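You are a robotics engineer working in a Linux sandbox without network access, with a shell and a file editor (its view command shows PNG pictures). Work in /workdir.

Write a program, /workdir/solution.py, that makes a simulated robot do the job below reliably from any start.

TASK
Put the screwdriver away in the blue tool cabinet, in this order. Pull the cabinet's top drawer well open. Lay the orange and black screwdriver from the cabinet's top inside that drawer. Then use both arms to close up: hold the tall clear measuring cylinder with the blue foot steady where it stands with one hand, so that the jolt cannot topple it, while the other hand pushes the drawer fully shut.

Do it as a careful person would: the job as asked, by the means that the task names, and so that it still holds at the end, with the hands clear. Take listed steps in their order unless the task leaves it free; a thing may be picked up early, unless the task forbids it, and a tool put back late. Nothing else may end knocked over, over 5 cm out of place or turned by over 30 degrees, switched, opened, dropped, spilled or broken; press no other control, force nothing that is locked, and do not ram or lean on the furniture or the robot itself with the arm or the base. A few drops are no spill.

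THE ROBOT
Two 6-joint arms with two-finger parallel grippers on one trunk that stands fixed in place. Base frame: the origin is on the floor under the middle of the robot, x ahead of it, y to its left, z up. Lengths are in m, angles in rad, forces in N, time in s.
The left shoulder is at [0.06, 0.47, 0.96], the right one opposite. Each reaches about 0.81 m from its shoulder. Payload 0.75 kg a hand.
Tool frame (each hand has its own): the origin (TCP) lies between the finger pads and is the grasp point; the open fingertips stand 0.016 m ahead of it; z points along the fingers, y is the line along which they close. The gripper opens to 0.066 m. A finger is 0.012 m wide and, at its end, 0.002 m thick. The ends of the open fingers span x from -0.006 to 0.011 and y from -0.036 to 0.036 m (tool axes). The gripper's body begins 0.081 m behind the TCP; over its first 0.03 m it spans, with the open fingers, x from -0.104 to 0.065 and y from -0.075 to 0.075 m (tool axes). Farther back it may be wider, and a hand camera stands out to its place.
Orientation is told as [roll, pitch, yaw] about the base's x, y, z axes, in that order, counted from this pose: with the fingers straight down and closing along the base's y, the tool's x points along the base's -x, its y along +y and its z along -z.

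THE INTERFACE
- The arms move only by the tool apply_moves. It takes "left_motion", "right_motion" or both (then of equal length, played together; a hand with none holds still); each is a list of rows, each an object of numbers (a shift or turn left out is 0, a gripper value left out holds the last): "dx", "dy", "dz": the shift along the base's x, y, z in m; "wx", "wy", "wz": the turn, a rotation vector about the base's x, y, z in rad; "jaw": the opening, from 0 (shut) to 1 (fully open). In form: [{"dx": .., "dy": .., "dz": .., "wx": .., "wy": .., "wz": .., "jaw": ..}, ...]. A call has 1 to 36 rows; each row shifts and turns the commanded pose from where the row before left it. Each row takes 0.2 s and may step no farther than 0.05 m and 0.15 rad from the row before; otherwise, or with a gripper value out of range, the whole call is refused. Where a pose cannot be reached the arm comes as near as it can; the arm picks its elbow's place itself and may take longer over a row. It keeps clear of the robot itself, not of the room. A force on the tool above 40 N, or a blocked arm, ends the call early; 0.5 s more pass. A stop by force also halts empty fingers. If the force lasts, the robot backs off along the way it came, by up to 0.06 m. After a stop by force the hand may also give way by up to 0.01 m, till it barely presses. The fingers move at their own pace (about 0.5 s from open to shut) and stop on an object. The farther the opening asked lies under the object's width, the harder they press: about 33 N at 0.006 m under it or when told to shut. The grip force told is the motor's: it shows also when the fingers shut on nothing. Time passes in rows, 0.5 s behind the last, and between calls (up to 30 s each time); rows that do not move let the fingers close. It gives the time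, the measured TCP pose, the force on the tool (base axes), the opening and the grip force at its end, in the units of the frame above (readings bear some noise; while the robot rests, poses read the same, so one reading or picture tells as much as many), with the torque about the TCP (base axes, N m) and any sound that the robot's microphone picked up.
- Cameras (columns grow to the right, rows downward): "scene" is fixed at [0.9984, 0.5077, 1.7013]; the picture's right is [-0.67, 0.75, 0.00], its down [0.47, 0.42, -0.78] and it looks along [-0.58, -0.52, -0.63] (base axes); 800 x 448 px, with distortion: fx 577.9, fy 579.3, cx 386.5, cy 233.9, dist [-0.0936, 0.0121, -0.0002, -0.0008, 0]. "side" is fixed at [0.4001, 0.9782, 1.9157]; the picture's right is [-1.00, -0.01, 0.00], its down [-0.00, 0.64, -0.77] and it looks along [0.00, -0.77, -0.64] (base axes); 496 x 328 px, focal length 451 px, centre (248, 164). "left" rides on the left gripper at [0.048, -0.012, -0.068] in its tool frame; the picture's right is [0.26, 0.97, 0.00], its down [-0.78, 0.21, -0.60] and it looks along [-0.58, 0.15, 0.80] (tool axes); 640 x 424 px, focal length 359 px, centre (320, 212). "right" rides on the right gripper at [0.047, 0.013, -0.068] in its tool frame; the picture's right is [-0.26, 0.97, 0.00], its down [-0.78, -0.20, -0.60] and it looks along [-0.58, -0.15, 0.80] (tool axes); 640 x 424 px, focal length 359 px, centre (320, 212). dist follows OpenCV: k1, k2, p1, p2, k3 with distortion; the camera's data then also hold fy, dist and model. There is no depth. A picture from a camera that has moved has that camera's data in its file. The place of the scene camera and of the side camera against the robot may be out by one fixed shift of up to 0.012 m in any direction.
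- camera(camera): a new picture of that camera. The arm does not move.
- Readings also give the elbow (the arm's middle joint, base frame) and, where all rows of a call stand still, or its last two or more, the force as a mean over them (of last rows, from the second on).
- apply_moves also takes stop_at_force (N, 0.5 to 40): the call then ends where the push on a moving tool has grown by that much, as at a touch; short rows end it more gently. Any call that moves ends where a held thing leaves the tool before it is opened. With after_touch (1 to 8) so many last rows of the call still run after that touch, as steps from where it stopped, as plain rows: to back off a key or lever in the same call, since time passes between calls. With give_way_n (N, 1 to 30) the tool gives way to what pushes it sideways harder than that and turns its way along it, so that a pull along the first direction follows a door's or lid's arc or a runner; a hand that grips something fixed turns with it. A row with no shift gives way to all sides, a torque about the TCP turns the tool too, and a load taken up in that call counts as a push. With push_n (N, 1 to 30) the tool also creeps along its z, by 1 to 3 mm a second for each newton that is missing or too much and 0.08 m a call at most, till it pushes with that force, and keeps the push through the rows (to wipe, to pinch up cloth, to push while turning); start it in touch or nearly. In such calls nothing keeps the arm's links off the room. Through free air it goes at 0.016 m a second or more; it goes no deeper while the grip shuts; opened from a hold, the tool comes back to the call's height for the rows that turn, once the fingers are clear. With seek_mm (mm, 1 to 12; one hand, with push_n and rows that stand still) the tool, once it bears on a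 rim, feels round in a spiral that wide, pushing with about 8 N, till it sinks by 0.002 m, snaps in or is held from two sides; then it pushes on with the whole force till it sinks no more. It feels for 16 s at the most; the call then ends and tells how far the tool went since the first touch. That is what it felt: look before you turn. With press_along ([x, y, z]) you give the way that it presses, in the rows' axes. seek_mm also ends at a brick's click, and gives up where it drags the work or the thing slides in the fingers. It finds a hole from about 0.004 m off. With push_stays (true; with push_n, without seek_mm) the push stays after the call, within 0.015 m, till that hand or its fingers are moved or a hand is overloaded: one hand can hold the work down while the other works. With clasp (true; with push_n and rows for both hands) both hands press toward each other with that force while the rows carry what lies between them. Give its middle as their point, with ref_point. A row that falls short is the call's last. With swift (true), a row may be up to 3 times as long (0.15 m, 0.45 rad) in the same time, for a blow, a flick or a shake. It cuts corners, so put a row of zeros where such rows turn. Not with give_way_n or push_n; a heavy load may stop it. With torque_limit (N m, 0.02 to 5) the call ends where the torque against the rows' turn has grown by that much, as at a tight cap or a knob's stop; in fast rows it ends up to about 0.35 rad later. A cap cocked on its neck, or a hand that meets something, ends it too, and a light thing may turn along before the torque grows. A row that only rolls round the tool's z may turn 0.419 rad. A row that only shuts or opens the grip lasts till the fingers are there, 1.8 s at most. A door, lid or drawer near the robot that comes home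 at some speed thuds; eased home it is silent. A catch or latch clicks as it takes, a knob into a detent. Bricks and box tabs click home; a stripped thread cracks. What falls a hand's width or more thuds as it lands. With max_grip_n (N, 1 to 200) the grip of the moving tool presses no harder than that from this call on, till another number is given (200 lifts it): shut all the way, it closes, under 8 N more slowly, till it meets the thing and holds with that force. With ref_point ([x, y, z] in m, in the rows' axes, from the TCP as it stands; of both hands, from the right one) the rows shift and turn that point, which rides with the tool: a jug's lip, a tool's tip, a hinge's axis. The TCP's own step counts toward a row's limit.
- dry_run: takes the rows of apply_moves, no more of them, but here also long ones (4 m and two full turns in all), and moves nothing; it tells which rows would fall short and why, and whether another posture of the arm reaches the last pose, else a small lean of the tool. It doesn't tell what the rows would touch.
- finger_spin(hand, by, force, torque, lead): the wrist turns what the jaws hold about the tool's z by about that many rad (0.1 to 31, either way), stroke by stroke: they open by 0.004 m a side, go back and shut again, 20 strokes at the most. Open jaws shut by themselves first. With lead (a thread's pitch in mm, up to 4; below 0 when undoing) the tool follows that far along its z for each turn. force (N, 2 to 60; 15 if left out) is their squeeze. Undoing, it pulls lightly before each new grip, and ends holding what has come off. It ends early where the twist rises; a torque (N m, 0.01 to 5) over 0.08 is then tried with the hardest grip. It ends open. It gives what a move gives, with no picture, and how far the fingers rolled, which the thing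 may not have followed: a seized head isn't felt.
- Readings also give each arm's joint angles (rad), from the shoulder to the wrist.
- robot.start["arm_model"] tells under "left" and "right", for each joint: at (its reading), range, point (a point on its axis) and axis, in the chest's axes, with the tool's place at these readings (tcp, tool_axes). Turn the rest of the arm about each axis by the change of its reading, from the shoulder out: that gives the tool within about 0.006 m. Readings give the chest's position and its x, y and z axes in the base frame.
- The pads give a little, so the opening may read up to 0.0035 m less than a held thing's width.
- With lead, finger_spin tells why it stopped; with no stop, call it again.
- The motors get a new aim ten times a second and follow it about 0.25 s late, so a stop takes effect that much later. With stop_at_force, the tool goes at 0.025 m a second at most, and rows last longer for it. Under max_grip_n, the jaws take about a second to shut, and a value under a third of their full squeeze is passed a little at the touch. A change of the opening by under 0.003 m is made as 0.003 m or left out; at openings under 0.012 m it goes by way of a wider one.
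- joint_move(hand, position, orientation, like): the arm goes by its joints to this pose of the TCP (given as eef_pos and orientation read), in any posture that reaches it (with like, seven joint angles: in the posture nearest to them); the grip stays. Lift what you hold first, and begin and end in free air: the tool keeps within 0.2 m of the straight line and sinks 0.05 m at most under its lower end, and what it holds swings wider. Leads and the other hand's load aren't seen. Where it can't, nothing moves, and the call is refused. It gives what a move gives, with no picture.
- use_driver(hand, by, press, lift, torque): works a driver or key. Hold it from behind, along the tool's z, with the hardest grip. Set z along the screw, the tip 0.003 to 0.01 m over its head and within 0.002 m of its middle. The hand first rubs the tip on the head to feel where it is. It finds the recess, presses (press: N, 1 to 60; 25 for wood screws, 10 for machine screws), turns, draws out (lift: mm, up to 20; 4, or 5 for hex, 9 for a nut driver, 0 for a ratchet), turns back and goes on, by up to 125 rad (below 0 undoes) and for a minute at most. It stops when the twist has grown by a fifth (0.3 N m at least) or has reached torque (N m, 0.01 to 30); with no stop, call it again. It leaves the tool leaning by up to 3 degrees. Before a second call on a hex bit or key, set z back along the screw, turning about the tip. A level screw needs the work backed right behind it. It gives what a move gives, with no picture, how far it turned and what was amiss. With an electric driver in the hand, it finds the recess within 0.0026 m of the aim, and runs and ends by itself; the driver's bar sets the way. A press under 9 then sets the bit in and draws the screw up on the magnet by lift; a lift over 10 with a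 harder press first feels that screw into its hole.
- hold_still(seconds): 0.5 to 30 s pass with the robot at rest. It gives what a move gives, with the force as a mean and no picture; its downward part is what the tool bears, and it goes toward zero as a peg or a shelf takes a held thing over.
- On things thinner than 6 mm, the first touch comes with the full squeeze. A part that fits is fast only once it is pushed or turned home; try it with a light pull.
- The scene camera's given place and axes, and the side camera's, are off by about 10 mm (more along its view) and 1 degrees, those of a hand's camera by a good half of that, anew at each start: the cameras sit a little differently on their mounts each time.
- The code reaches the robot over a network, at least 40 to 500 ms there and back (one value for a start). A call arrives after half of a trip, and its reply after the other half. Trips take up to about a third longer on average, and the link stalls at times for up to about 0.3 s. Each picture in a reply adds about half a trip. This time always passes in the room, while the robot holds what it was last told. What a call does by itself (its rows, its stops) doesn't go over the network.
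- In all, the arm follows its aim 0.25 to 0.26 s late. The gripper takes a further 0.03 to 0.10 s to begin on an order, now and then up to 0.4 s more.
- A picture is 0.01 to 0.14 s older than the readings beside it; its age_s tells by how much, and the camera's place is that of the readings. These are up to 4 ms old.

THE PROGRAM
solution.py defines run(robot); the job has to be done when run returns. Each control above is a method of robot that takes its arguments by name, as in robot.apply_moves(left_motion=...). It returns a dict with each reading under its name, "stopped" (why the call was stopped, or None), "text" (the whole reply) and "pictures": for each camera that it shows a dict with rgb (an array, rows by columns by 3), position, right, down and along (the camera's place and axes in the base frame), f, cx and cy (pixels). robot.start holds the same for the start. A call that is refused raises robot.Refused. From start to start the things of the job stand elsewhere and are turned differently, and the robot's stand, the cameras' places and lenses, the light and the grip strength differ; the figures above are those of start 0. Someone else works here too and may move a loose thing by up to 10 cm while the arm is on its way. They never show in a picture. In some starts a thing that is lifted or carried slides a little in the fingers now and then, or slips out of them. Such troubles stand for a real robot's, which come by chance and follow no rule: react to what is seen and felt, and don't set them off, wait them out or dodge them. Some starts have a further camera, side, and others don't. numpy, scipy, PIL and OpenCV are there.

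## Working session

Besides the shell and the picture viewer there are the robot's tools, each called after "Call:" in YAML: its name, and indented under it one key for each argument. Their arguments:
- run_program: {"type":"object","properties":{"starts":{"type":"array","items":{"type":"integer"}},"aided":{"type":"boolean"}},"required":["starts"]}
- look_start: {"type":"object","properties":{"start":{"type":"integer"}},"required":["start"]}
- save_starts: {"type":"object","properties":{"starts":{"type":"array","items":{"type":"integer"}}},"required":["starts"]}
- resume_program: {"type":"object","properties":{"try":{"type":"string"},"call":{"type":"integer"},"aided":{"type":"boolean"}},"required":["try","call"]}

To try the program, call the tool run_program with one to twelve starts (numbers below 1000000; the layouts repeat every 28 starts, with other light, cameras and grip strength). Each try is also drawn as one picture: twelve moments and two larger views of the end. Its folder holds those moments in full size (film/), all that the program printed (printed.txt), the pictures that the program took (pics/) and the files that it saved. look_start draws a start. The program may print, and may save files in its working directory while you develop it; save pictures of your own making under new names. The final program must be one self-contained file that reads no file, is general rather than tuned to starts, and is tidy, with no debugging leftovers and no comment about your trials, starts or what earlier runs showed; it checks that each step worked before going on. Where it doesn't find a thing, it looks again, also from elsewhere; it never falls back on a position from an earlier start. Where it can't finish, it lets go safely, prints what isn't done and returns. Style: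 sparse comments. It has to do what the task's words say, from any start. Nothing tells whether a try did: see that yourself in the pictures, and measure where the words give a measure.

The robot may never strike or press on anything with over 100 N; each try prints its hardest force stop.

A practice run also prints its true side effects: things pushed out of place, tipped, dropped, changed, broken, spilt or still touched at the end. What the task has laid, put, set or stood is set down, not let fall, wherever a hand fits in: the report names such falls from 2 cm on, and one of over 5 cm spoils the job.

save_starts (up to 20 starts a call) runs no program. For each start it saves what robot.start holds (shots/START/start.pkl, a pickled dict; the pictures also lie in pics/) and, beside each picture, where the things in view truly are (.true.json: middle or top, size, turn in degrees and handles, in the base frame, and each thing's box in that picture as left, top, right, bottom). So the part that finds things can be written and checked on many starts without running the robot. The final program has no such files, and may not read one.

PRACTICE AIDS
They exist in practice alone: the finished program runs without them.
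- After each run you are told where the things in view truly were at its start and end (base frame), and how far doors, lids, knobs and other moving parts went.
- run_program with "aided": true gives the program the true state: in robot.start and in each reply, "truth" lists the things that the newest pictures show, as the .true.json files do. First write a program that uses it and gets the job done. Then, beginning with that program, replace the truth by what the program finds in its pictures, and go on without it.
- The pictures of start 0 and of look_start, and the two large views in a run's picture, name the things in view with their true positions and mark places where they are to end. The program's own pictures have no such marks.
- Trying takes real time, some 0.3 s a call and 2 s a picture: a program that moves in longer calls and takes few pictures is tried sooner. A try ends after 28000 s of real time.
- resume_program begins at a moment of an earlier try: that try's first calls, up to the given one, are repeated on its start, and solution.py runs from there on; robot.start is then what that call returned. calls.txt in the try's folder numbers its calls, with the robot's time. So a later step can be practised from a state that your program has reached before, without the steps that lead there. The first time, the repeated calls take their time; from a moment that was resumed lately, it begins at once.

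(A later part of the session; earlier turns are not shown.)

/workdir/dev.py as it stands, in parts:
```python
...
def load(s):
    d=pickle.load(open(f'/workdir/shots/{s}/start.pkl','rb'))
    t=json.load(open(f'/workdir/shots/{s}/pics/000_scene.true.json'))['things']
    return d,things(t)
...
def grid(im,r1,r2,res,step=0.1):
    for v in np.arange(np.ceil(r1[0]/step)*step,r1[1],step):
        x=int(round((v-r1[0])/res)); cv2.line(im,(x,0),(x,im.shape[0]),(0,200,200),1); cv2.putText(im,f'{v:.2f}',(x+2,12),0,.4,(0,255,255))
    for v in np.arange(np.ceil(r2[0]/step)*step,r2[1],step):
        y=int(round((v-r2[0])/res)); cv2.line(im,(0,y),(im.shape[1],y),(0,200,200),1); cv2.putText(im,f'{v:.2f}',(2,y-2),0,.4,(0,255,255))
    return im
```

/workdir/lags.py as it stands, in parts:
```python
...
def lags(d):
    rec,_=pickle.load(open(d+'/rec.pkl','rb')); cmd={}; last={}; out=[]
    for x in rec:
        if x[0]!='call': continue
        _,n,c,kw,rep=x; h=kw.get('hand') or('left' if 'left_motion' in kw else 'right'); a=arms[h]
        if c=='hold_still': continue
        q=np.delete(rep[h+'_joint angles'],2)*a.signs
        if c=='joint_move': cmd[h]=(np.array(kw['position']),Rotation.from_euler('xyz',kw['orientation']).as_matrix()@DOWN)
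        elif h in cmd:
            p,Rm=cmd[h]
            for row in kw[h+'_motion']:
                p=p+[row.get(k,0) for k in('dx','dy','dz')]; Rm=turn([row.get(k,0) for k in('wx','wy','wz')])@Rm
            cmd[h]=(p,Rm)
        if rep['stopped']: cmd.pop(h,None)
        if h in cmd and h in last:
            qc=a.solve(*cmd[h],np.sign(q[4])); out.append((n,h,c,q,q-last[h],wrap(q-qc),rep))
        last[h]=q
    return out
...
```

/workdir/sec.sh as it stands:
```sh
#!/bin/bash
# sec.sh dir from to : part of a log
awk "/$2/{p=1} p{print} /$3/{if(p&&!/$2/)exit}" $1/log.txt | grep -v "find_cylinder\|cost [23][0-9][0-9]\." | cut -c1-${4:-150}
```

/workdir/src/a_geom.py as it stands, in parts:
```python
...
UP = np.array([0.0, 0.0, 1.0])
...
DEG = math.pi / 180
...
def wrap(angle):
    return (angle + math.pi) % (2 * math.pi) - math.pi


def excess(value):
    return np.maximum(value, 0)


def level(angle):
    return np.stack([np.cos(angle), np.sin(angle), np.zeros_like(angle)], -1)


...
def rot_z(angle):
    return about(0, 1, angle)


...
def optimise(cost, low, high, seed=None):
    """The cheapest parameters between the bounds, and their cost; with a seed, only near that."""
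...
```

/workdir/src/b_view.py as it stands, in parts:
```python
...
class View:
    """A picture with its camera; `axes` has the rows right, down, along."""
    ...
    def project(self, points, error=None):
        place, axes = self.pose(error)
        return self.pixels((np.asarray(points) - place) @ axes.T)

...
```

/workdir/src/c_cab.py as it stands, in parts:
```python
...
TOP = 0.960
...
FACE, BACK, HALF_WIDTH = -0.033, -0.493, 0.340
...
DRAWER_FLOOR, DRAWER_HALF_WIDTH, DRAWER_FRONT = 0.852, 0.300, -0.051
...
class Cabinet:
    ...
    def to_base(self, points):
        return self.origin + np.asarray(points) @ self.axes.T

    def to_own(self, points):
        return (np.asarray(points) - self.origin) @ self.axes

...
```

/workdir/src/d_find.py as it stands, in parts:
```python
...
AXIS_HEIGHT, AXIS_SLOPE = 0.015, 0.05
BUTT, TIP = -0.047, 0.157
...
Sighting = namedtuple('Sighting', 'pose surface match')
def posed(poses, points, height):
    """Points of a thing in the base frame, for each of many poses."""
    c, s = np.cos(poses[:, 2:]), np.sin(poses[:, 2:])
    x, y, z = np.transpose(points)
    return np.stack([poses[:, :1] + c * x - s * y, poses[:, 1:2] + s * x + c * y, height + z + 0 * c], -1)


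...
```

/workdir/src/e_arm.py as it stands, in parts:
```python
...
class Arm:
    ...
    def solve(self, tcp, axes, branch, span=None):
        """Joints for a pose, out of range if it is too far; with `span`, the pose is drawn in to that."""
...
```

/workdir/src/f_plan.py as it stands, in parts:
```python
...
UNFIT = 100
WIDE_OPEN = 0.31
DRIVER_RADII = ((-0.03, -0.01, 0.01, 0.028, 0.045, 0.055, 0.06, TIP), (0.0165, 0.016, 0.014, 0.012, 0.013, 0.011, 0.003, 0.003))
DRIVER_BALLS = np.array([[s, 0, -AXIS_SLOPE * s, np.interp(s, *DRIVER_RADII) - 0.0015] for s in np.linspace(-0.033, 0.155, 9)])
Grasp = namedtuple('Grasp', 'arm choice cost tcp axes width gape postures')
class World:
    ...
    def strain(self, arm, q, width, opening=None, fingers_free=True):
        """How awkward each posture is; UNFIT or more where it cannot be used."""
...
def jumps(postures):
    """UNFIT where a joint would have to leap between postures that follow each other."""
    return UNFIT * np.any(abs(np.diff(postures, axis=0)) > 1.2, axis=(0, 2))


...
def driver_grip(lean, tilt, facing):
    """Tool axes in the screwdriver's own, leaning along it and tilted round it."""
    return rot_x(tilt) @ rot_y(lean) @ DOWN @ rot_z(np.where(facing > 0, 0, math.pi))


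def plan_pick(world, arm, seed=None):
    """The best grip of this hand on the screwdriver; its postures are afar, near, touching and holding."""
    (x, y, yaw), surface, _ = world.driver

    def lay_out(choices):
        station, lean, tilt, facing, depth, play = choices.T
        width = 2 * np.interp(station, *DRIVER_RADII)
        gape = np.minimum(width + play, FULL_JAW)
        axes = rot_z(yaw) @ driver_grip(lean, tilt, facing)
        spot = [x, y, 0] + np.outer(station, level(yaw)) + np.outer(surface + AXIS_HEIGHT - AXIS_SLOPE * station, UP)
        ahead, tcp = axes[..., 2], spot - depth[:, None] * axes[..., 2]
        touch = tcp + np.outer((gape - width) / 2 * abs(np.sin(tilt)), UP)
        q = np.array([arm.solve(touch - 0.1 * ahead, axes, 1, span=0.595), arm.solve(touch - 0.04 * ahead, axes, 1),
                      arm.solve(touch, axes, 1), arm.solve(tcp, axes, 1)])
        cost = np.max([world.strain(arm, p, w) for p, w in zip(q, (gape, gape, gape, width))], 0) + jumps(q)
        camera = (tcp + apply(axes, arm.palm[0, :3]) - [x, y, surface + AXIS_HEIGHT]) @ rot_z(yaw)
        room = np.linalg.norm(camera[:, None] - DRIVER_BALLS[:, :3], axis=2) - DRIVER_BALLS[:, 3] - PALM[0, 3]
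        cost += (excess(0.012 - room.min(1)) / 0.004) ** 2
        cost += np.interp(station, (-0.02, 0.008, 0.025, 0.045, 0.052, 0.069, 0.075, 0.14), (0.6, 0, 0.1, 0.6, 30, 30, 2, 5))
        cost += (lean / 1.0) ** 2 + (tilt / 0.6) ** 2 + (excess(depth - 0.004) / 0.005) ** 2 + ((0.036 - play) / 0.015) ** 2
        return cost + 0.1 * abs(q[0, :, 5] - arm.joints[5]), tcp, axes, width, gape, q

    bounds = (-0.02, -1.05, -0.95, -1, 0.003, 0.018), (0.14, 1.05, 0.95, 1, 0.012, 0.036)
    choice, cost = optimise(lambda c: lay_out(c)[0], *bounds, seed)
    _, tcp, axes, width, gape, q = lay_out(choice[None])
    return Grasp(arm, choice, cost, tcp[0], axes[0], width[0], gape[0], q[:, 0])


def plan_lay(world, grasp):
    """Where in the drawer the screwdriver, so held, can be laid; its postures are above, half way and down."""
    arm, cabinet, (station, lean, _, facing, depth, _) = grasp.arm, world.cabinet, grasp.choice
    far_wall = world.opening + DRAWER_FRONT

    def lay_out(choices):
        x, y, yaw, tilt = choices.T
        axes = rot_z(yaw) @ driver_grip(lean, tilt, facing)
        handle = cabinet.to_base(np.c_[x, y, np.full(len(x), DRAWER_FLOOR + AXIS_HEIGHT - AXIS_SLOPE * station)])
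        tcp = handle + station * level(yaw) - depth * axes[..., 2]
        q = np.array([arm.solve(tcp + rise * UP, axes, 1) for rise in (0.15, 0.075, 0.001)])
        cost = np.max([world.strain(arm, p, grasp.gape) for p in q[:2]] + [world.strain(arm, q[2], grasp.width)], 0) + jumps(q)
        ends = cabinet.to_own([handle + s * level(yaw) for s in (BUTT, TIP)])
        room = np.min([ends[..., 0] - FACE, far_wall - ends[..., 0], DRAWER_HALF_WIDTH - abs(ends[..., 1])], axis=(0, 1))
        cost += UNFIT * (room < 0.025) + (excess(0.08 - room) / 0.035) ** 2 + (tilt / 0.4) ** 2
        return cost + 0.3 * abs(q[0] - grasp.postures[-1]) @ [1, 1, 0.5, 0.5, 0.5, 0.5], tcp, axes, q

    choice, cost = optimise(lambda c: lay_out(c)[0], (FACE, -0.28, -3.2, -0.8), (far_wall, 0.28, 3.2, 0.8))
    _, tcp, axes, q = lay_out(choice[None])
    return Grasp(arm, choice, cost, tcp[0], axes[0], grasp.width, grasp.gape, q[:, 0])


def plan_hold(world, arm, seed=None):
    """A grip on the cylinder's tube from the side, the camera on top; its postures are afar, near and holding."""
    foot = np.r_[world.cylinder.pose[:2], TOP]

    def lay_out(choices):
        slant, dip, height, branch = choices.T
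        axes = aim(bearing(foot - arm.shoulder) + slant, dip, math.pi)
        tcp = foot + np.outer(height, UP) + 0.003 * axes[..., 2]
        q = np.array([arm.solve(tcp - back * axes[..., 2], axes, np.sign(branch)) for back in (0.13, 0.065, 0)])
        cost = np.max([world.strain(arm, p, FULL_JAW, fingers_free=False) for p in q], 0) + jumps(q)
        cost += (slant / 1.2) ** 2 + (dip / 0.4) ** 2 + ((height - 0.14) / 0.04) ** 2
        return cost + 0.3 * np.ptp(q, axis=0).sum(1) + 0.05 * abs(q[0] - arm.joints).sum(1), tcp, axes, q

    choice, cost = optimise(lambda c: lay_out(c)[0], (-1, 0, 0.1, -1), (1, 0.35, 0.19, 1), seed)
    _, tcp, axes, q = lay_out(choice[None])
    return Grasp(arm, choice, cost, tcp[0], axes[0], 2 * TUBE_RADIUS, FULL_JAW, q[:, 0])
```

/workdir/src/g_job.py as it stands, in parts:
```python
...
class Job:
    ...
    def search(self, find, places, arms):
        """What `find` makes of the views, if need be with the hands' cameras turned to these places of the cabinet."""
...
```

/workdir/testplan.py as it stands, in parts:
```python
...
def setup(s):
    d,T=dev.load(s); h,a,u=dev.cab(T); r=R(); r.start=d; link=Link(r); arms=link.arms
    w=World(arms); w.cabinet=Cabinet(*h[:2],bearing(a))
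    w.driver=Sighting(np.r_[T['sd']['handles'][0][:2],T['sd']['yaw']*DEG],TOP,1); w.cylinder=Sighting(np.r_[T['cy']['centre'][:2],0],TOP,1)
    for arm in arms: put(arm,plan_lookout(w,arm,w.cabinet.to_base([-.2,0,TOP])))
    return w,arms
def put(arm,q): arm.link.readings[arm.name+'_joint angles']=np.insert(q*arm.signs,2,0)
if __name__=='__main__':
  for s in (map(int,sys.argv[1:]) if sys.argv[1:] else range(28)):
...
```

View /workdir/pics/z.png

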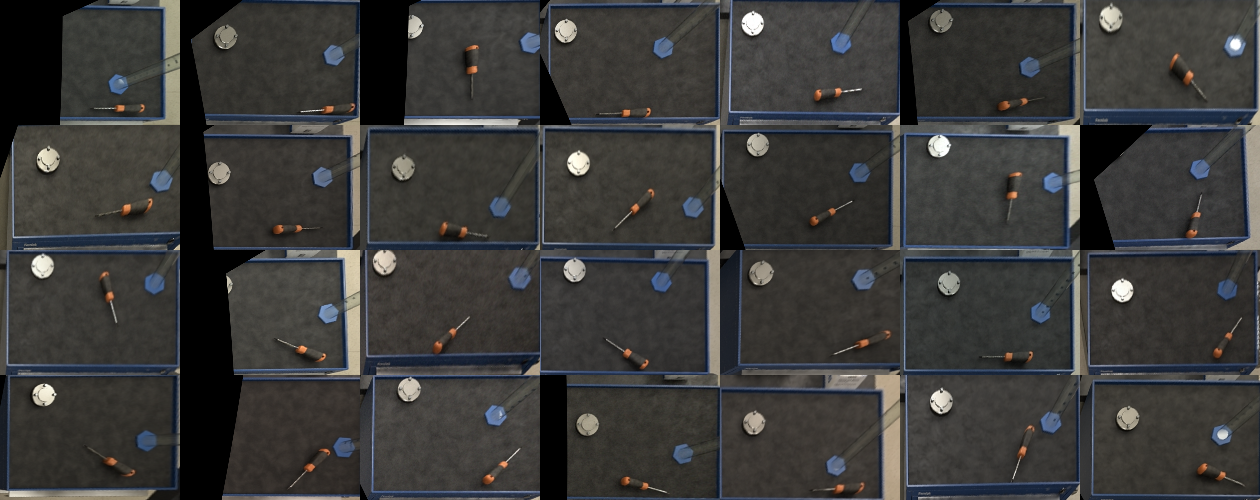

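```bash
cd /workdir; for s in 10 26 9 16; do echo == $s; ./sec.sh runs/011_start$s '<< approach_driver [rl]' '<< lay_driver' 140 | grep -v "miss\|plan_lay\|error" | cut -c1-120 | head -17; done; F=""; for s in 10 26 9 16; do n=$(grep -n "" runs/011_start$s/calls.txt | head -0); done; head -5 runs/011_start10/calls.txt
```

```text
== 10
<< approach_driver right cost 3.4 [ 0.008 -0.02  -0.742  0.415  0.009  0.027] tcp [ 0.689 -0.193  0.982]
>> pick_driver
 38 t  61.6 apply r n 7 [0.6889, -0.1959, 0.9923] F [-27.1, -14.1, -5.1] w 0.052 0.0 
 39 t  63.0 apply r n 3 [0.6888, -0.1968, 0.9923] F [23.6, 14.5, 8.6] w 0.0518 0.2 
 40 t  65.6 apply r n 8 [0.688, -0.1977, 0.9889] F [-10.5, -4.5, -0.4] w 0.0332 28.3 
 41 t  68.0 apply r n 8 [0.6748, -0.1963, 1.0332] F [2.1, 0.3, -8.1] w 0.0332 28.1 
<< pick_driver True
>> lay_driver
 42 t  69.8 apply r n 3 [0.6327, -0.1615, 1.0606] F [26.4, 16.7, 5.7] w 0.0329 27.5 
 43 t  72.0 apply r n 7 [0.4661, -0.1109, 1.0543] F [19.6, 18.3, 7.3] w 0.0328 26.9 
 44 t  73.2 apply r n 2 [0.412, -0.0935, 1.028] F [19.0, 19.7, 4.5] w 0.0328 27.3 
 48 t  75.9 apply r n 1 [0.4106, -0.0918, 1.0186] F [20.4, 21.1, 5.6] w 0.0328 26.7 
 49 t  78.4 apply r n 8 [0.4104, -0.0912, 0.9044] F [2.9, 1.9, 4.2] w 0.0328 27.0 
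 50 t  80.7 apply r n 7 [0.4108, -0.0915, 0.8843] F [-5.5, -4.3, 21.5] w 0.0328 26.7 
 51 t  83.9 apply r n 6 [0.4105, -0.0913, 0.8845] F [2.3, 1.6, 0.0] w 0.0538 0.1 
 52 t  86.3 apply r n 8 [0.4145, -0.092, 0.936] F [0.7, 0.7, -8.9] w 0.0538 0.0 
 53 t  88.2 apply r n 5 [0.4127, -0.0934, 1.0246] F [-16.0, -16.7, -9.2] w 0.0538 0.0 
== 26
<< approach_driver right cost 2.9 [ 0.015  0.104 -0.727  0.837  0.009  0.031] tcp [ 0.665 -0.131  0.981]
>> pick_driver
 38 t  52.4 apply r n 7 [0.6614, -0.1306, 1.0005] F [-28.1, -18.2, -7.2] w 0.057 0.1 
 39 t  53.8 apply r n 4 [0.6633, -0.1315, 0.9958] F [16.2, 11.4, 17.2] w 0.0568 0.0 
 40 t  56.4 apply r n 8 [0.6629, -0.1306, 0.9884] F [13.8, 9.4, 12.4] w 0.0328 32.8 
 41 t  58.8 apply r n 9 [0.6505, -0.1361, 1.0393] F [8.3, 4.7, -5.9] w 0.0328 32.8 
<< pick_driver True
>> lay_driver
 42 t  60.2 apply r n 2 [0.6114, -0.1073, 1.0615] F [27.3, 20.9, 7.3] w 0.0328 32.8 
 43 t  62.4 apply r n 8 [0.4423, -0.0358, 1.0498] F [2.9, 2.5, -6.1] w 0.0328 32.6 
 44 t  63.3 apply r n 2 [0.4001, -0.0357, 1.0322] F [16.9, 25.9, 8.3] w 0.0328 33.1 
 48 t  64.9 apply r n 1 [0.4018, -0.0342, 1.0235] F [9.3, 15.5, 3.6] w 0.0328 33.0 
 49 t  67.1 apply r n 8 [0.4018, -0.0327, 0.9121] F [4.4, 5.8, 4.9] w 0.0328 32.3 
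 50 t  69.3 apply r n 8 [0.4031, -0.0351, 0.8826] F [-2.6, -1.9, 16.0] w 0.0328 32.7 
 51 t  71.9 apply r n 6 [0.4048, -0.0329, 0.8738] F [4.4, 6.8, 5.9] w 0.0504 0.0 
 52 t  73.8 apply r n 7 [0.4015, -0.0334, 0.9264] F [-2.6, -3.4, -9.1] w 0.0521 0.0 
 53 t  75.4 apply r n 5 [0.3987, -0.0333, 1.0255] F [-16.3, -25.2, -11.1] w 0.0521 0.0 
== 9
<< approach_driver left cost 4.6 [0.075 0.132 0.723 0.202 0.008 0.033] tcp [0.593 0.023 0.977]
>> pick_driver
 38 t  53.1 apply l n 7 [0.5918, 0.0204, 0.9843] F [-28.7, 23.4, -7.0] w 0.0389 0.1 
 39 t  54.3 apply l n 3 [0.5942, 0.0196, 0.9828] F [17.4, -14.4, 21.4] w 0.0381 0.1 
 40 t  56.9 apply l n 8 [0.5937, 0.0198, 0.9722] F [11.4, -8.9, 13.0] w 0.0048 33.3 
 41 t  59.3 apply l n 9 [0.5821, 0.0279, 1.0163] F [-1.5, 1.1, -11.2] w 0.0052 32.9 
<< pick_driver True
>> lay_driver
 42 t  61.0 apply l n 3 [0.5717, 0.0598, 1.0482] F [27.8, -24.4, 6.9] w 0.0052 32.2 
 43 t  62.9 apply l n 7 [0.4679, 0.1232, 1.0344] F [25.0, -20.8, 7.4] w 0.0052 32.4 
 44 t  64.0 apply l n 2 [0.455, 0.1547, 1.0199] F [23.7, -20.4, 4.6] w 0.0052 33.1 
 48 t  65.4 apply l n 1 [0.4568, 0.1545, 1.0091] F [3.8, -4.5, 7.2] w 0.0052 33.3 
 49 t  67.6 apply l n 8 [0.4555, 0.1539, 0.8931] F [4.3, -2.7, 5.3] w 0.0052 32.7 
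 50 t  69.6 apply l n 7 [0.4554, 0.152, 0.8705] F [-0.1, 0.3, 15.4] w 0.0048 33.0 
 51 t  72.4 apply l n 6 [0.4556, 0.1517, 0.8706] F [-2.6, 2.2, -1.3] w 0.0307 0.1 
 52 t  74.6 apply l n 8 [0.454, 0.1481, 0.9218] F [-1.7, 1.8, -9.6] w 0.0307 0.1 
 53 t  76.2 apply l n 5 [0.4521, 0.1485, 1.0183] F [-20.0, 18.5, -9.7] w 0.0307 0.0 
== 16
<< approach_driver left cost 1.1 [ 0.008 -0.452  0.277  0.15   0.007  0.036] tcp [0.604 0.154 0.981]
>> pick_driver
 38 t  68.5 apply l n 7 [0.6127, 0.1485, 0.9839] F [-26.4, 13.9, -6.9] w 0.066 0.0 
 39 t  69.8 apply l n 2 [0.6129, 0.1475, 0.9832] F [33.1, -15.7, 7.3] w 0.0655 0.0 
 40 t  72.6 apply l n 8 [0.6106, 0.1467, 0.98] F [8.2, -4.7, 0.2] w 0.0331 32.1 
 41 t  75.1 apply l n 8 [0.6076, 0.1563, 1.0291] F [-31.0, 14.8, -12.0] w 0.0331 32.7 
<< pick_driver True
>> lay_driver
 42 t  76.8 apply l n 2 [0.603, 0.1863, 1.0463] F [33.0, -15.4, 8.6] w 0.0331 32.1 
 43 t  79.5 apply l n 9 [0.4729, 0.1743, 1.0321] F [18.4, -9.6, 2.5] w 0.0331 32.5 
 44 t  80.9 apply l n 2 [0.4492, 0.199, 1.0222] F [21.2, -10.9, 2.9] w 0.0331 32.1 
 48 t  84.2 apply l n 1 [0.4496, 0.1997, 1.0127] F [3.5, -0.5, 5.8] w 0.0331 31.6 
 49 t  86.7 apply l n 8 [0.4484, 0.1995, 0.8983] F [4.2, -1.8, 5.3] w 0.0331 32.3 
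 50 t  89.1 apply l n 7 [0.4511, 0.1979, 0.8671] F [5.1, -1.2, 11.0] w 0.0331 32.1 
 51 t  91.7 apply l n 6 [0.451, 0.1969, 0.8621] F [6.0, -1.6, 6.4] w 0.053 0.1 
 52 t  94.0 apply l n 7 [0.4593, 0.2041, 0.9109] F [-2.9, 0.1, -9.4] w 0.053 0.1 
 53 t  96.1 apply l n 6 [0.4587, 0.206, 1.0189] F [-2.3, -0.3, -8.9] w 0.053 0.1 
1 5.8 s joint_move
2 6.1 s camera
3 8.3 s joint_move
4 8.6 s camera
5 9.5 s camera
```

```bash
cd /workdir; cat > /tmp/t2.py <<'E'
import sys,pickle,glob,re; sys.path.insert(0,'/workdir')
exec(''.join(open(f).read() for f in sorted(glob.glob('/workdir/src/[a-f]_*.py'))))
import dev
def views(run):
    rec,c=pickle.load(open(run+'/rec.pkl','rb')); files=sorted(f for f in glob.glob(run+'/pics/*.png') if not f.split('/')[-1].startswith('000'))
    out=[]
    for r,f in zip([r for r in rec if r[0]=='view'],files):
        v=View.__new__(View); v.__dict__.update(r[1]); v.bgr=cv2.imread(f); v.file=f; out.append(v)
    return out
if __name__=='__main__':
  ims=[]
  for run,tag,pose in (('runs/011_start2','032_right',None),('runs/011_start2','060_right',None),('runs/011_start26','032_right',None),('runs/011_start10','032_right',None)):
    L=open(run+'/log.txt').read(); vs=[v for v in views(run) if v.tag==tag][0]
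    k=L.index(tag) if tag in L else L.index(' 57 t'); m=re.search(r'find_driver \[ *(\S+) +(\S+?) *\] yaw (\S+) z (\S+)',L[k:]); x,y,yaw,z=map(float,m.groups())
    A,B=np.meshgrid(np.arange(-.06,.08,.00025),np.arange(-.03,.03,.00025))
    P=np.array([x,y,z+AXIS_HEIGHT])+A[...,None]*level(yaw*DEG)+B[...,None]*level(yaw*DEG+math.pi/2)
    uv=vs.project(P).astype(np.float32); im=cv2.remap(vs.bgr,uv[...,0],uv[...,1],cv2.INTER_LINEAR); im=(255*(im/255.)**.6).astype(np.uint8)
    ims.append(dev.grid(im,(-.06,.08),(-.03,.03),.00025,.01))
  cv2.imwrite('pics/z.png',np.vstack([np.hstack(ims[:2]),np.hstack(ims[2:])]))
E
python3 /tmp/t2.py
```

```text
(no output)
```

View /workdir/pics/z.png

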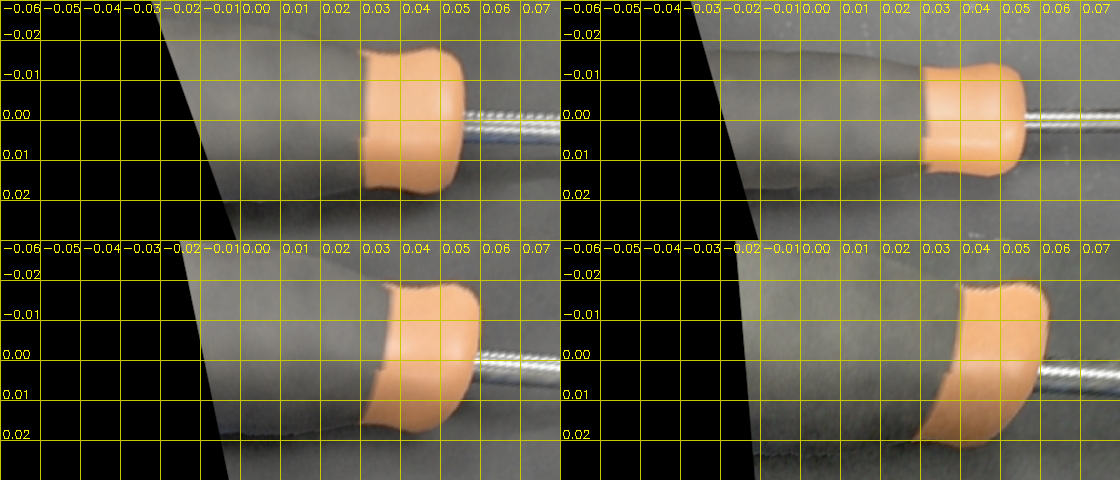

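```bash
cd /workdir; for s in 2 10 14 16 26; do echo == $s; ./sec.sh runs/011_start$s '>> push_drawer' '>> release_cyl' 200 | grep -v "plan_lay\|error" | sed 's/stopped in row//; s/the force on the tool passed its limit//' | cut -c1-125 | head -24; done
```

```text
== 2
>> push_drawer
105 t 133.7 apply l n 2 [0.3136, 0.3984, 0.9196] F [-9.8, -2.1, 8.9] w 0.0099 0.0 
        miss [4.3 2.5 4.8] deg 1.8  q [ 0.53  0.13  2.9   1.32 -1.38  1.48]
106 t 134.5 apply l n 1 [0.3086, 0.3956, 0.9122] F [3.3, 4.2, 7.2] w 0.0099 0.0 
        miss [-0.9  0.3 -2.6] deg 1.5  q [ 0.53  0.15  2.92  1.31 -1.37  1.47]
107 t 141.5 apply l n32 [0.5338, 0.1717, 0.916] F [-12.6, 8.1, 5.6] w 0.0099 0.1 
        miss [ 0.8 -1.   1.2] deg 0.5 touch q [-0.45  0.5   2.02  0.45 -0.82  1.29]
108 t 142.7 apply l n 3 [0.5352, 0.1684, 0.9167] F [-13.1, 8.0, 5.4] w 0.0099 0.0  HEARD click
109 t 143.8 apply l n 3 [0.5372, 0.1668, 0.9161] F [-12.8, 7.7, 5.3] w 0.0099 0.2 
110 t 145.0 apply l n 3 [0.5391, 0.1639, 0.9163] F [-12.9, 8.3, 5.3] w 0.0099 0.1 
111 t 146.2 apply l n 3 [0.541, 0.1617, 0.9161] F [-13.0, 8.8, 4.7] w 0.0099 0.1 
112 t 147.4 apply l n 3 [0.5422, 0.1601, 0.9169] F [-24.7, 13.6, 8.4] w 0.0101 0.3 
113 t 148.6 apply l n 3 [0.5424, 0.16, 0.9168] F [-6.6, 4.4, 2.5] w 0.0101 0.5 STOP  3 (left hand):  at 40 N (the readings ar
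114 t 150.2 apply l n 5 [0.5047, 0.1953, 0.908] F [13.0, -7.9, -10.9] w 0.0099 0.0 
        miss [-1.9 -0.3 -8. ] deg 0.7  q [-0.42  0.45  2.17  0.46 -0.9   1.33]
<< push_drawer None
    measure_opening -8.673617379884035e-18
>> release_cylinder
== 10
>> push_drawer
 81 t 125.8 apply l n 2 [0.3335, 0.1948, 0.9191] F [-5.1, 8.2, 6.8] w 0.0106 0.0 
        miss [ 3.4 -1.7  4.6] deg 0.6  q [-0.78  0.24  2.7   0.   -1.25  1.6 ]
 82 t 126.8 apply l n 1 [0.3274, 0.197, 0.9127] F [3.2, -3.3, 8.7] w 0.0106 0.2 
        miss [-3.2  0.2 -2.1] deg 1.0  q [-0.79  0.26  2.72  0.01 -1.28  1.62]
 83 t 134.0 apply l n32 [0.5503, -0.0259, 0.9149] F [-12.6, 13.1, 5.4] w 0.0106 0.1 
        miss [-1.3  0.8 -0.4] deg 0.7 touch q [-0.79  0.82  1.4   0.   -0.52  1.6 ]
 84 t 135.4 apply l n 3 [0.5543, -0.0295, 0.9156] F [-14.0, 12.8, 5.7] w 0.0106 0.0  HEARD click
 85 t 136.8 apply l n 3 [0.556, -0.0312, 0.9149] F [-14.4, 14.0, 4.5] w 0.0106 0.0 
 86 t 138.3 apply l n 3 [0.5582, -0.0332, 0.9147] F [-14.7, 14.7, 4.7] w 0.0106 0.0 
 87 t 139.8 apply l n 3 [0.5589, -0.0335, 0.9144] F [-2.0, 0.4, 0.7] w 0.0109 1.0 STOP  3 (left hand):  at 40 N (the readings
 88 t 141.6 apply l n 5 [0.5217, 0.0025, 0.9062] F [12.4, -13.1, -9.0] w 0.0106 0.0 
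        miss [-1.7  1.2 -8.8] deg 0.8  q [-0.79  0.73  1.61  0.   -0.63  1.59]
<< push_drawer None
    measure_opening -0.0010000000000000078
>> release_cylinder
== 14
>> push_drawer
138 t 156.5 apply l n 2 [0.2965, 0.232, 0.9211] F [-7.6, 6.2, 9.0] w 0.0098 0.0 
        miss [ 2.7 -2.8  5.5] deg 1.3  q [-0.79  0.12  2.88 -0.   -1.25  1.54]
139 t 157.3 apply l n 1 [0.2921, 0.2368, 0.912] F [2.7, -4.8, 1.7] w 0.0098 0.0 
        miss [-1.7  1.6 -3. ] deg 1.2  q [-0.78  0.12  2.89  0.01 -1.24  1.56]
140 t 164.3 apply l n32 [0.515, 0.0119, 0.916] F [-11.5, 13.1, 4.1] w 0.0098 0.1 
        miss [-0.5 -0.5  0.1] deg 1.0 touch q [-0.79  0.66  1.66 -0.02 -0.57  1.54]
141 t 165.5 apply l n 3 [0.5173, 0.0093, 0.9161] F [-12.7, 13.5, 4.5] w 0.0098 0.1  HEARD click
142 t 166.6 apply l n 3 [0.5196, 0.0069, 0.9156] F [-12.7, 12.8, 3.7] w 0.0098 0.1 
143 t 167.8 apply l n 3 [0.5216, 0.0048, 0.9154] F [-12.3, 12.8, 4.1] w 0.0098 0.1 
144 t 169.0 apply l n 3 [0.5226, 0.0036, 0.9145] F [-20.3, 19.3, 5.3] w 0.0099 0.8 
145 t 170.2 apply l n 3 [0.5229, 0.0034, 0.9145] F [-3.5, 5.2, 2.2] w 0.0098 0.6 STOP  3 (left hand):  at 40 N (the readings 
146 t 171.8 apply l n 5 [0.4867, 0.0392, 0.907] F [12.0, -11.6, -8.5] w 0.0098 0.0 
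        miss [-1.1  0.2 -7.6] deg 0.7  q [-0.79  0.59  1.85 -0.02 -0.66  1.54]
<< push_drawer None
    measure_opening -0.0010000000000000078
>> release_cylinder
== 16
>> push_drawer
 78 t 133.7 apply l n 2 [0.329, 0.486, 0.8986] F [2.9, 4.3, 6.7] w 0.0103 0.1 
        miss [ 1.6  1.9 -0.2] deg 0.7  q [ 0.85  0.33  2.55 -1.32  1.45  1.34]
 79 t 141.0 apply l n32 [0.5535, 0.2563, 0.9005] F [-14.2, 3.4, 6.5] w 0.0103 0.0 
        miss [ 0.6 -2.   2. ] deg 0.8 touch q [-0.14  0.57  1.97 -2.17  1.02  1.08]
 80 t 142.5 apply l n 3 [0.5557, 0.2543, 0.9013] F [-13.9, 3.1, 6.9] w 0.0103 0.1  HEARD click
 81 t 144.0 apply l n 3 [0.5575, 0.2518, 0.9014] F [-14.2, 3.4, 6.0] w 0.0103 0.0 
 82 t 145.6 apply l n 3 [0.5599, 0.2494, 0.9012] F [-14.5, 3.5, 5.8] w 0.0103 0.0 
 83 t 147.0 apply l n 3 [0.5622, 0.2476, 0.9005] F [-13.1, 4.7, 5.9] w 0.0103 0.0 
 84 t 148.5 apply l n 3 [0.563, 0.2473, 0.9002] F [-26.8, 9.7, 7.7] w 0.0104 0.3 
 85 t 150.4 apply l n 5 [0.5245, 0.2807, 0.8954] F [13.1, -1.9, -11.3] w 0.0103 0.1 
        miss [-2.9 -1.8 -4.6] deg 0.7  q [-0.08  0.52  2.1  -2.13  1.09  1.13]
<< push_drawer None
    measure_opening -0.002000000000000007
>> release_cylinder
== 26
>> push_drawer
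 78 t 103.9 apply l n 2 [0.3147, 0.2561, 0.9158] F [-6.4, 8.1, 5.4] w 0.0098 0.1 
        miss [ 3.1 -1.5  3.3] deg 0.7  q [-0.62  0.1   2.88  0.13 -1.21  1.58]
 79 t 110.9 apply l n32 [0.5337, 0.0366, 0.9132] F [-12.0, 13.4, 5.6] w 0.0098 0.4 
        miss [-1.7  1.6  0.8] deg 0.8 touch q [-0.74  0.65  1.68  0.03 -0.53  1.56]
 80 t 112.1 apply l n 3 [0.5341, 0.0323, 0.9121] F [-11.5, 11.8, 3.9] w 0.0098 0.0 
 81 t 113.3 apply l n 3 [0.5369, 0.0296, 0.9115] F [-12.7, 11.7, 3.5] w 0.0098 0.0  HEARD click
 82 t 114.5 apply l n 3 [0.539, 0.0274, 0.9111] F [-12.6, 12.7, 4.3] w 0.0098 0.1 
 83 t 115.7 apply l n 3 [0.5414, 0.0253, 0.9108] F [-12.7, 12.0, 4.1] w 0.0098 0.0 
 84 t 116.9 apply l n 3 [0.543, 0.0232, 0.9103] F [-13.6, 12.4, 5.4] w 0.0098 0.1 
 85 t 118.0 apply l n 3 [0.5443, 0.0225, 0.9105] F [-28.4, 27.5, 6.5] w 0.0097 0.0 
 86 t 119.7 apply l n 3 [0.5443, 0.0225, 0.9102] F [-22.1, 19.2, 3.1] w 0.0103 1.1 
 87 t 121.3 apply l n 5 [0.5045, 0.0612, 0.9105] F [11.4, -12.4, -8.2] w 0.0098 0.1 
        miss [-3.9  3.5  0.8] deg 1.2  q [-0.74  0.56  1.85  0.04 -0.58  1.56]
<< push_drawer None
    measure_opening -0.0010000000000000078
>> release_cylinder
```

```bash
cd /workdir; for s in 10 14; do grep -B3 -A3 REFUSED runs/011_start$s/log.txt | cut -c1-260; echo; done; python3 - <<'E'
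import pickle,numpy as np
np.set_printoptions(precision=2,suppress=True,linewidth=200)
for s in (10,14):
    rec,c=pickle.load(open(f'runs/011_start{s}/rec.pkl','rb'))
    for r in rec:
        if r[0]=='call' and r[2]=='joint_move' and r[3]['hand']=='left': print(s,r[1],np.array(r[4]['left_joint angles']),np.array(r[4]['left_eef_pos']))
E
```

```text
 75 t 116.4 apply r n 3 [0.5446, -0.3419, 1.091] F [0.9, 0.1, -0.4] w 0.0446 8.5 
<< hold_cylinder None
 76 t 118.7 joint l n 0 [0.44, 0.1179, 1.2572] F [-1.2, -1.7, 7.0] w 0.0106 0.0 
REFUSED joint_move left it found no way there; nothing moved
 78 t 121.2 joint l n 0 [0.4363, 0.1163, 1.0856] F [0.7, -1.3, 7.7] w 0.0106 0.0 
 79 t 123.4 joint l n 0 [0.3108, 0.2189, 1.0001] F [0.4, -3.9, 9.8] w 0.0106 0.1 
 80 t 124.6 joint l n 0 [0.3239, 0.2045, 0.9229] F [-4.9, 7.0, 7.2] w 0.0106 0.0 

127 t 144.1 apply r n 1 [0.6724, -0.3889, 1.0984] F [6.0, 0.2, 2.2] w 0.0656 0.0 
128 t 146.8 apply r n 3 [0.6721, -0.3892, 1.0978] F [8.0, 0.9, 2.9] w 0.0438 7.1 
<< hold_cylinder None
REFUSED joint_move left it found no way there; nothing moved
REFUSED joint_move left it found no way there; nothing moved
131 t 148.4 joint l n 0 [0.3616, 0.1868, 1.2834] F [11.0, -8.5, 15.0] w 0.0098 0.0 
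132 t 149.7 joint l n 0 [0.377, 0.1539, 1.2887] F [10.4, -8.8, 12.4] w 0.0098 0.1 
REFUSED joint_move left it found no way there; nothing moved
134 t 151.0 joint l n 0 [0.3871, 0.1434, 1.2944] F [11.5, -8.5, 9.8] w 0.0098 0.1 
135 t 152.2 joint l n 0 [0.3877, 0.1547, 1.3014] F [10.5, -7.9, 8.0] w 0.0098 0.2 
136 t 154.3 joint l n 0 [0.3105, 0.3076, 0.9669] F [5.0, -0.7, 7.8] w 0.0098 0.1 

10 1 [-0.61 -0.02  0.    1.26  0.    1.98 -0.01] [0.32 0.65 1.16]
10 7 [ 0.76 -0.17  0.    1.12  0.    1.58 -0.  ] [0.33 0.22 1.28]
10 11 [ 0.79  0.74  0.    1.56  0.   -0.59 -1.62] [ 0.53 -0.01  0.92]
10 18 [ 0.75 -0.18  0.    2.94  0.25 -0.94 -1.28] [0.31 0.29 0.94]
10 19 [ 0.58 -0.31  0.    2.08 -0.05 -0.08 -0.66] [0.44 0.22 1.18]
10 20 [ 0.79 -0.17  0.    1.09 -0.06  1.57 -0.01] [0.33 0.21 1.29]
10 76 [ 0.75 -0.06  0.    1.38 -0.01  0.64 -0.62] [0.44 0.12 1.26]
10 78 [ 0.75 -0.01  0.    2.1  -0.04 -0.39 -1.08] [0.44 0.12 1.09]
10 79 [ 0.74  0.05  0.    2.81 -0.07 -1.45 -1.51] [0.31 0.22 1.  ]
10 80 [ 0.79  0.22  0.    2.75 -0.01 -1.29 -1.62] [0.32 0.2  0.92]
10 93 [ 0.79 -0.16  0.    1.1  -0.06  1.56 -0.01] [0.33 0.21 1.28]
14 1 [-0.61 -0.02  0.    1.25 -0.    1.99 -0.01] [0.32 0.65 1.16]
14 7 [ 0.68 -0.17  0.    1.12  0.    1.6  -0.  ] [0.34 0.24 1.28]
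14 11 [ 0.7  -0.06  0.    1.23 -0.    1.25 -0.26] [0.4  0.18 1.23]
14 12 [ 0.79  0.53  0.    1.75  0.01 -0.44 -1.44] [0.5  0.03 0.94]
14 13 [ 0.79  0.59  0.    1.8   0.   -0.63 -1.55] [0.49 0.03 0.92]
14 20 [ 0.9  -0.57  0.    2.91  0.64 -0.45 -1.02] [0.28 0.28 0.96]
14 21 [ 0.67 -0.49  0.    2.29  0.15  0.16 -0.43] [0.36 0.23 1.11]
14 22 [ 0.7  -0.17  0.    1.09  0.01  1.61  0.02] [0.33 0.24 1.28]
14 131 [ 0.72 -0.2   0.    1.26  0.09  1.21 -0.2 ] [0.36 0.19 1.28]
14 132 [ 0.73 -0.25  0.    1.47  0.15  0.78 -0.43] [0.38 0.15 1.29]
14 134 [ 0.75 -0.29  0.    1.66  0.21  0.35 -0.64] [0.39 0.14 1.29]
14 135 [ 0.77 -0.34  0.    1.86  0.26 -0.07 -0.86] [0.39 0.15 1.3 ]
14 136 [ 0.82 -0.14  0.    2.99  0.4  -1.24 -1.51] [0.31 0.31 0.97]
14 137 [ 0.78  0.07  0.    2.92 -0.01 -1.25 -1.55] [0.29 0.24 0.92]
14 151 [ 0.76  0.41  0.    1.7  -0.01 -0.13 -1.15] [0.51 0.04 0.98]
14 152 [ 0.76  0.3   0.    1.55 -0.06  0.26 -0.88] [0.5  0.05 1.05]
14 153 [ 0.7  -0.16  0.    1.08  0.02  1.62  0.03] [0.34 0.23 1.28]
```

```bash
cd /workdir; cp -r src /workdir/exp/src_011; python3 - <<'E'
import re
def sub(f,a,b):
    s=open(f).read(); assert s.count(a)==1,(f,a,s.count(a)); open(f,'w').write(s.replace(a,b))
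P='src/f_plan.py'
sub(P,"DRIVER_RADII = ((-0.03, -0.01, 0.01, 0.028, 0.045, 0.055, 0.06, TIP), (0.0165, 0.016, 0.014, 0.012, 0.013, 0.011, 0.003, 0.003))\nDRIVER_BALLS = np.array([[s, 0, -AXIS_SLOPE * s, np.interp(s, *DRIVER_RADII) - 0.0015] for s in np.linspace(-0.033, 0.155, 9)])",
"DRIVER_RADII = ((0.01, 0.02, 0.035, 0.05, 0.06), (0.0165, 0.0155, 0.013, 0.013, 0.003))\nDRIVER_BALLS = np.array([[s, 0, -AXIS_SLOPE * s, np.interp(s, *DRIVER_RADII) - 0.002] for s in np.linspace(-0.033, 0.155, 9)])")
sub(P,"(-0.02, 0.008, 0.025, 0.045, 0.052, 0.069, 0.075, 0.14), (0.6, 0, 0.1, 0.6, 30, 30, 2, 5))","(-0.02, 0.005, 0.016, 0.025, 0.045, 0.052, 0.069, 0.075, 0.14), (0.6, 0, 0.1, 1, 1, 30, 30, 2, 5))")
sub(P,"(0.14, 1.05, 0.95, 1, 0.012, 0.036)","(0.14, 1.05, 0.95, 1, 0.013, 0.036)")
s=open(P).read(); a=s.index('def plan_lay'); b=s.index('def plan_hold')
s=s[:a]+'''def plan_lay(world, grasp, surface):
    """Where on the top or in the drawer the screwdriver, so held, can be laid; its postures are above, half way and down."""
    arm, cabinet, (station, lean, _, facing, depth, _) = grasp.arm, world.cabinet, grasp.choice
    back, front, height = (BACK, FACE, 0.015) if surface == TOP else (FACE, world.opening + DRAWER_FRONT, 0.15)

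    def lay_out(choices):
        x, y, yaw, tilt = choices.T
        axes = rot_z(yaw) @ driver_grip(lean, tilt, facing)
        handle = cabinet.to_base(np.c_[x, y, np.full(len(x), surface + AXIS_HEIGHT - AXIS_SLOPE * station)])
        tcp = handle + station * level(yaw) - depth * axes[..., 2]
        q = np.array([arm.solve(tcp + rise * UP, axes, 1) for rise in (height, height / 2, 0.001)])
        cost = np.max([world.strain(arm, p, w) for p, w in zip(q, (grasp.gape, grasp.gape, grasp.width))], 0) + jumps(q)
        ends = cabinet.to_own([handle + s * level(yaw) for s in (BUTT, TIP)])
        room = np.min([ends[..., 0] - back, front - ends[..., 0], DRAWER_HALF_WIDTH - abs(ends[..., 1])], axis=(0, 1))
        cost += UNFIT * (room < 0.025) + (excess(0.08 - room) / 0.035) ** 2 + (tilt / 0.4) ** 2
        cost += (excess(np.linalg.norm(handle - arm.shoulder, axis=1) - 0.62) / 0.06) ** 2
        return cost + 0.3 * abs(q[0] - grasp.postures[-1]) @ [1, 1, 0.5, 0.5, 0.5, 0.5], tcp, axes, q

    choice, cost = optimise(lambda c: lay_out(c)[0], (back, -0.28, -3.6, -0.8), (front, 0.28, 3.6, 0.8))
    _, tcp, axes, q = lay_out(choice[None])
    return Grasp(arm, choice, cost, tcp[0], axes[0], grasp.width, grasp.gape, q[:, 0])


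'''+s[b:]
open(P,'w').write(s)
E
cat > /tmp/t1.py <<'E'
import sys; sys.path.insert(0,'/workdir')
from testplan import *
for s in range(28):
    w,arms=setup(s); w.opening=WIDE_OPEN
    c=w.cabinet; p=w.driver.pose
    g=min([plan_pick(w,a) for a in arms],key=lambda g:g.cost)
    f=lambda g:f'{g.arm.name[0]} {g.cost:5.1f} s {g.choice[0]:.3f} a {g.choice[1]/DEG:3.0f} b {g.choice[2]/DEG:3.0f} d {g.choice[4]*1000:4.1f}'
    out=f'{s:2d} '+f(g)+f' lay {plan_lay(w,g,DRAWER_FLOOR).cost:.1f}'
    if g.cost>1.7:
        arm=g.arm
        arm.load = np.c_[(posed(w.driver.pose[None], DRIVER_BALLS[:, :3], w.driver.surface + AXIS_HEIGHT)[0]- g.tcp) @ g.axes, DRIVER_BALLS[:, 3]]
        l=plan_lay(w,g,TOP); arm.load=arm.load[:0]
        h=c.to_base([*l.choice[:2],0]); out+=f' | top {l.cost:.1f} moved {math.dist(h[:2],p[:2]):.2f} turn {wrap(l.choice[2]-p[2])/DEG:.0f} tilt {l.choice[3]/DEG:.0f}'
        w.driver=Sighting(np.r_[h[:2],l.choice[2]],TOP,1); out+=' -> '+f(min([plan_pick(w,a) for a in arms],key=lambda g:g.cost))
    print(out)
E
python3 /tmp/t1.py
```

```text
 0 r   1.6 s -0.020 a -23 b   8 d  3.1 lay 1.5
 1 r   0.2 s -0.003 a   2 b  -2 d  3.7 lay 0.3
 2 r   4.1 s 0.076 a  23 b -39 d  6.9 lay 1.6 | top 0.2 moved 0.12 turn 10 tilt -0 -> r   0.6 s 0.007 a  23 b  -8 d  4.0
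 3 r   2.3 s -0.019 a -37 b  14 d  4.2 lay 0.3 | top 0.3 moved 0.12 turn 6 tilt 1 -> r   0.5 s 0.004 a -28 b  -0 d  4.2
 4 r   1.3 s 0.017 a  42 b   0 d  5.2 lay 0.7
 5 r   0.5 s 0.009 a  26 b   7 d  4.2 lay 0.2
 6 r   1.4 s 0.011 a  38 b -11 d  4.5 lay 0.4
 7 r   1.2 s 0.009 a -33 b -15 d  4.0 lay 1.3
 8 r   1.1 s 0.015 a  35 b   3 d  6.4 lay 1.1
 9 l   5.5 s 0.075 a   7 b  39 d  7.0 lay 0.3 | top 8.3 moved 0.06 turn 1 tilt 46 -> r   5.0 s 0.081 a  34 b  24 d  9.6
10 r   4.3 s -0.007 a  -2 b -40 d 11.2 lay 0.4 | top 0.7 moved 0.14 turn -43 tilt -8 -> r   0.6 s 0.007 a -10 b -14 d  5.9
11 r   1.1 s 0.014 a  36 b  17 d  5.8 lay 0.3
12 r   2.8 s 0.021 a  24 b -29 d  8.1 lay 1.3 | top 0.4 moved 0.07 turn 36 tilt -5 -> r   0.5 s 0.005 a  28 b  -5 d  4.5
13 r   1.0 s 0.005 a  -2 b  22 d  6.6 lay 0.4
14 r   4.4 s 0.076 a  33 b -39 d  5.9 lay 0.8 | top 0.4 moved 0.15 turn -0 tilt 2 -> r   0.6 s 0.005 a  26 b -12 d  4.4
15 r   1.1 s 0.005 a -34 b   4 d  4.8 lay 106.2
16 l   0.8 s 0.006 a -34 b  13 d  4.3 lay 0.3
17 l   1.3 s 0.004 a -37 b -17 d  7.0 lay 0.3
18 r   0.3 s 0.009 a -22 b  -1 d  4.5 lay 0.2
19 r   0.3 s 0.003 a -22 b  -2 d  4.8 lay 0.1
20 r   0.2 s 0.005 a   8 b   7 d  4.4 lay 0.5
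21 r   0.3 s 0.005 a -26 b  -1 d  4.0 lay 0.2
22 r   1.3 s 0.015 a   7 b -25 d  7.7 lay 0.5
23 r   0.5 s 0.007 a  21 b  10 d  3.1 lay 0.3
24 r   4.1 s 0.077 a  38 b  -5 d  9.7 lay 0.8 | top 1.4 moved 0.11 turn 2 tilt 2 -> r   1.6 s 0.014 a  27 b   6 d  5.8
25 r   1.4 s -0.016 a -21 b   8 d  3.3 lay 0.6
26 r   4.1 s 0.076 a  -9 b -43 d  5.1 lay 1.8 | top 5.1 moved 0.10 turn 159 tilt 17 -> r   1.0 s 0.011 a  17 b  19 d  6.4
27 r   0.2 s 0.006 a  22 b   2 d  3.8 lay 0.4
```

```bash
cd /workdir; cat > /tmp/t3.py <<'E'
import sys; sys.path.insert(0,'/workdir')
from testplan import *
import testplan
w,arms=setup(15); w.opening=WIDE_OPEN
g=plan_pick(w,arms[1]); print(g.choice,g.postures[-1], w.driver.pose)
l=plan_lay(w,g,DRAWER_FLOOR); print(l.cost,l.choice,l.postures)
def opt(cost,low,high,seed=None):
    r=np.random.default_rng(1); S=r.uniform(low,high,(100000,len(low))); c=np.concatenate([cost(x) for x in np.split(S,20)]); k=np.argsort(c); print((c<100).mean()); print(np.c_[S[k[:8]],c[k[:8]]]); return S[k[0]],c[k[0]]
testplan.optimise=opt
l=plan_lay(w,g,DRAWER_FLOOR); print(l.cost,l.choice,l.postures)
print(w.cabinet.to_own(arms[1].shoulder))
E
python3 /tmp/t3.py
```

```text
[ 0.   -0.6   0.07 -0.77  0.    0.04] [ 0.66  0.8   0.72 -0.15  1.04 -2.76] [ 0.6  -0.08  0.33]
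106.2086467212966 [0.12 0.15 0.13 0.49] [[ 0.98  0.89  0.47 -0.19  1.06 -2.11]
 [ 0.98  0.85  0.8  -0.24  0.78 -2.04]
 [ 0.98  0.91  0.92 -0.3   0.59 -1.96]]
2e-05
[[  0.11   0.15   1.43  -0.44   5.35]
 [  0.12   0.16   1.49  -0.41   5.86]
 [  0.11   0.16   0.19   0.45 105.83]
 [  0.13   0.16   0.09   0.49 106.28]
 [  0.14   0.17  -0.17   0.48 106.85]
 [  0.14   0.17  -0.11   0.51 107.63]
 [  0.13   0.17   1.71  -0.32 107.88]
 [  0.12   0.15   0.4    0.53 108.53]]
5.346125153023365 [ 0.11  0.15  1.43 -0.44] [[ 0.94  0.89  0.46 -0.05  1.07  2.52]
 [ 0.94  0.84  0.8  -0.07  0.78  2.54]
 [ 0.94  0.91  0.93 -0.08  0.59  2.57]]
[0.01 0.84 0.96]
```

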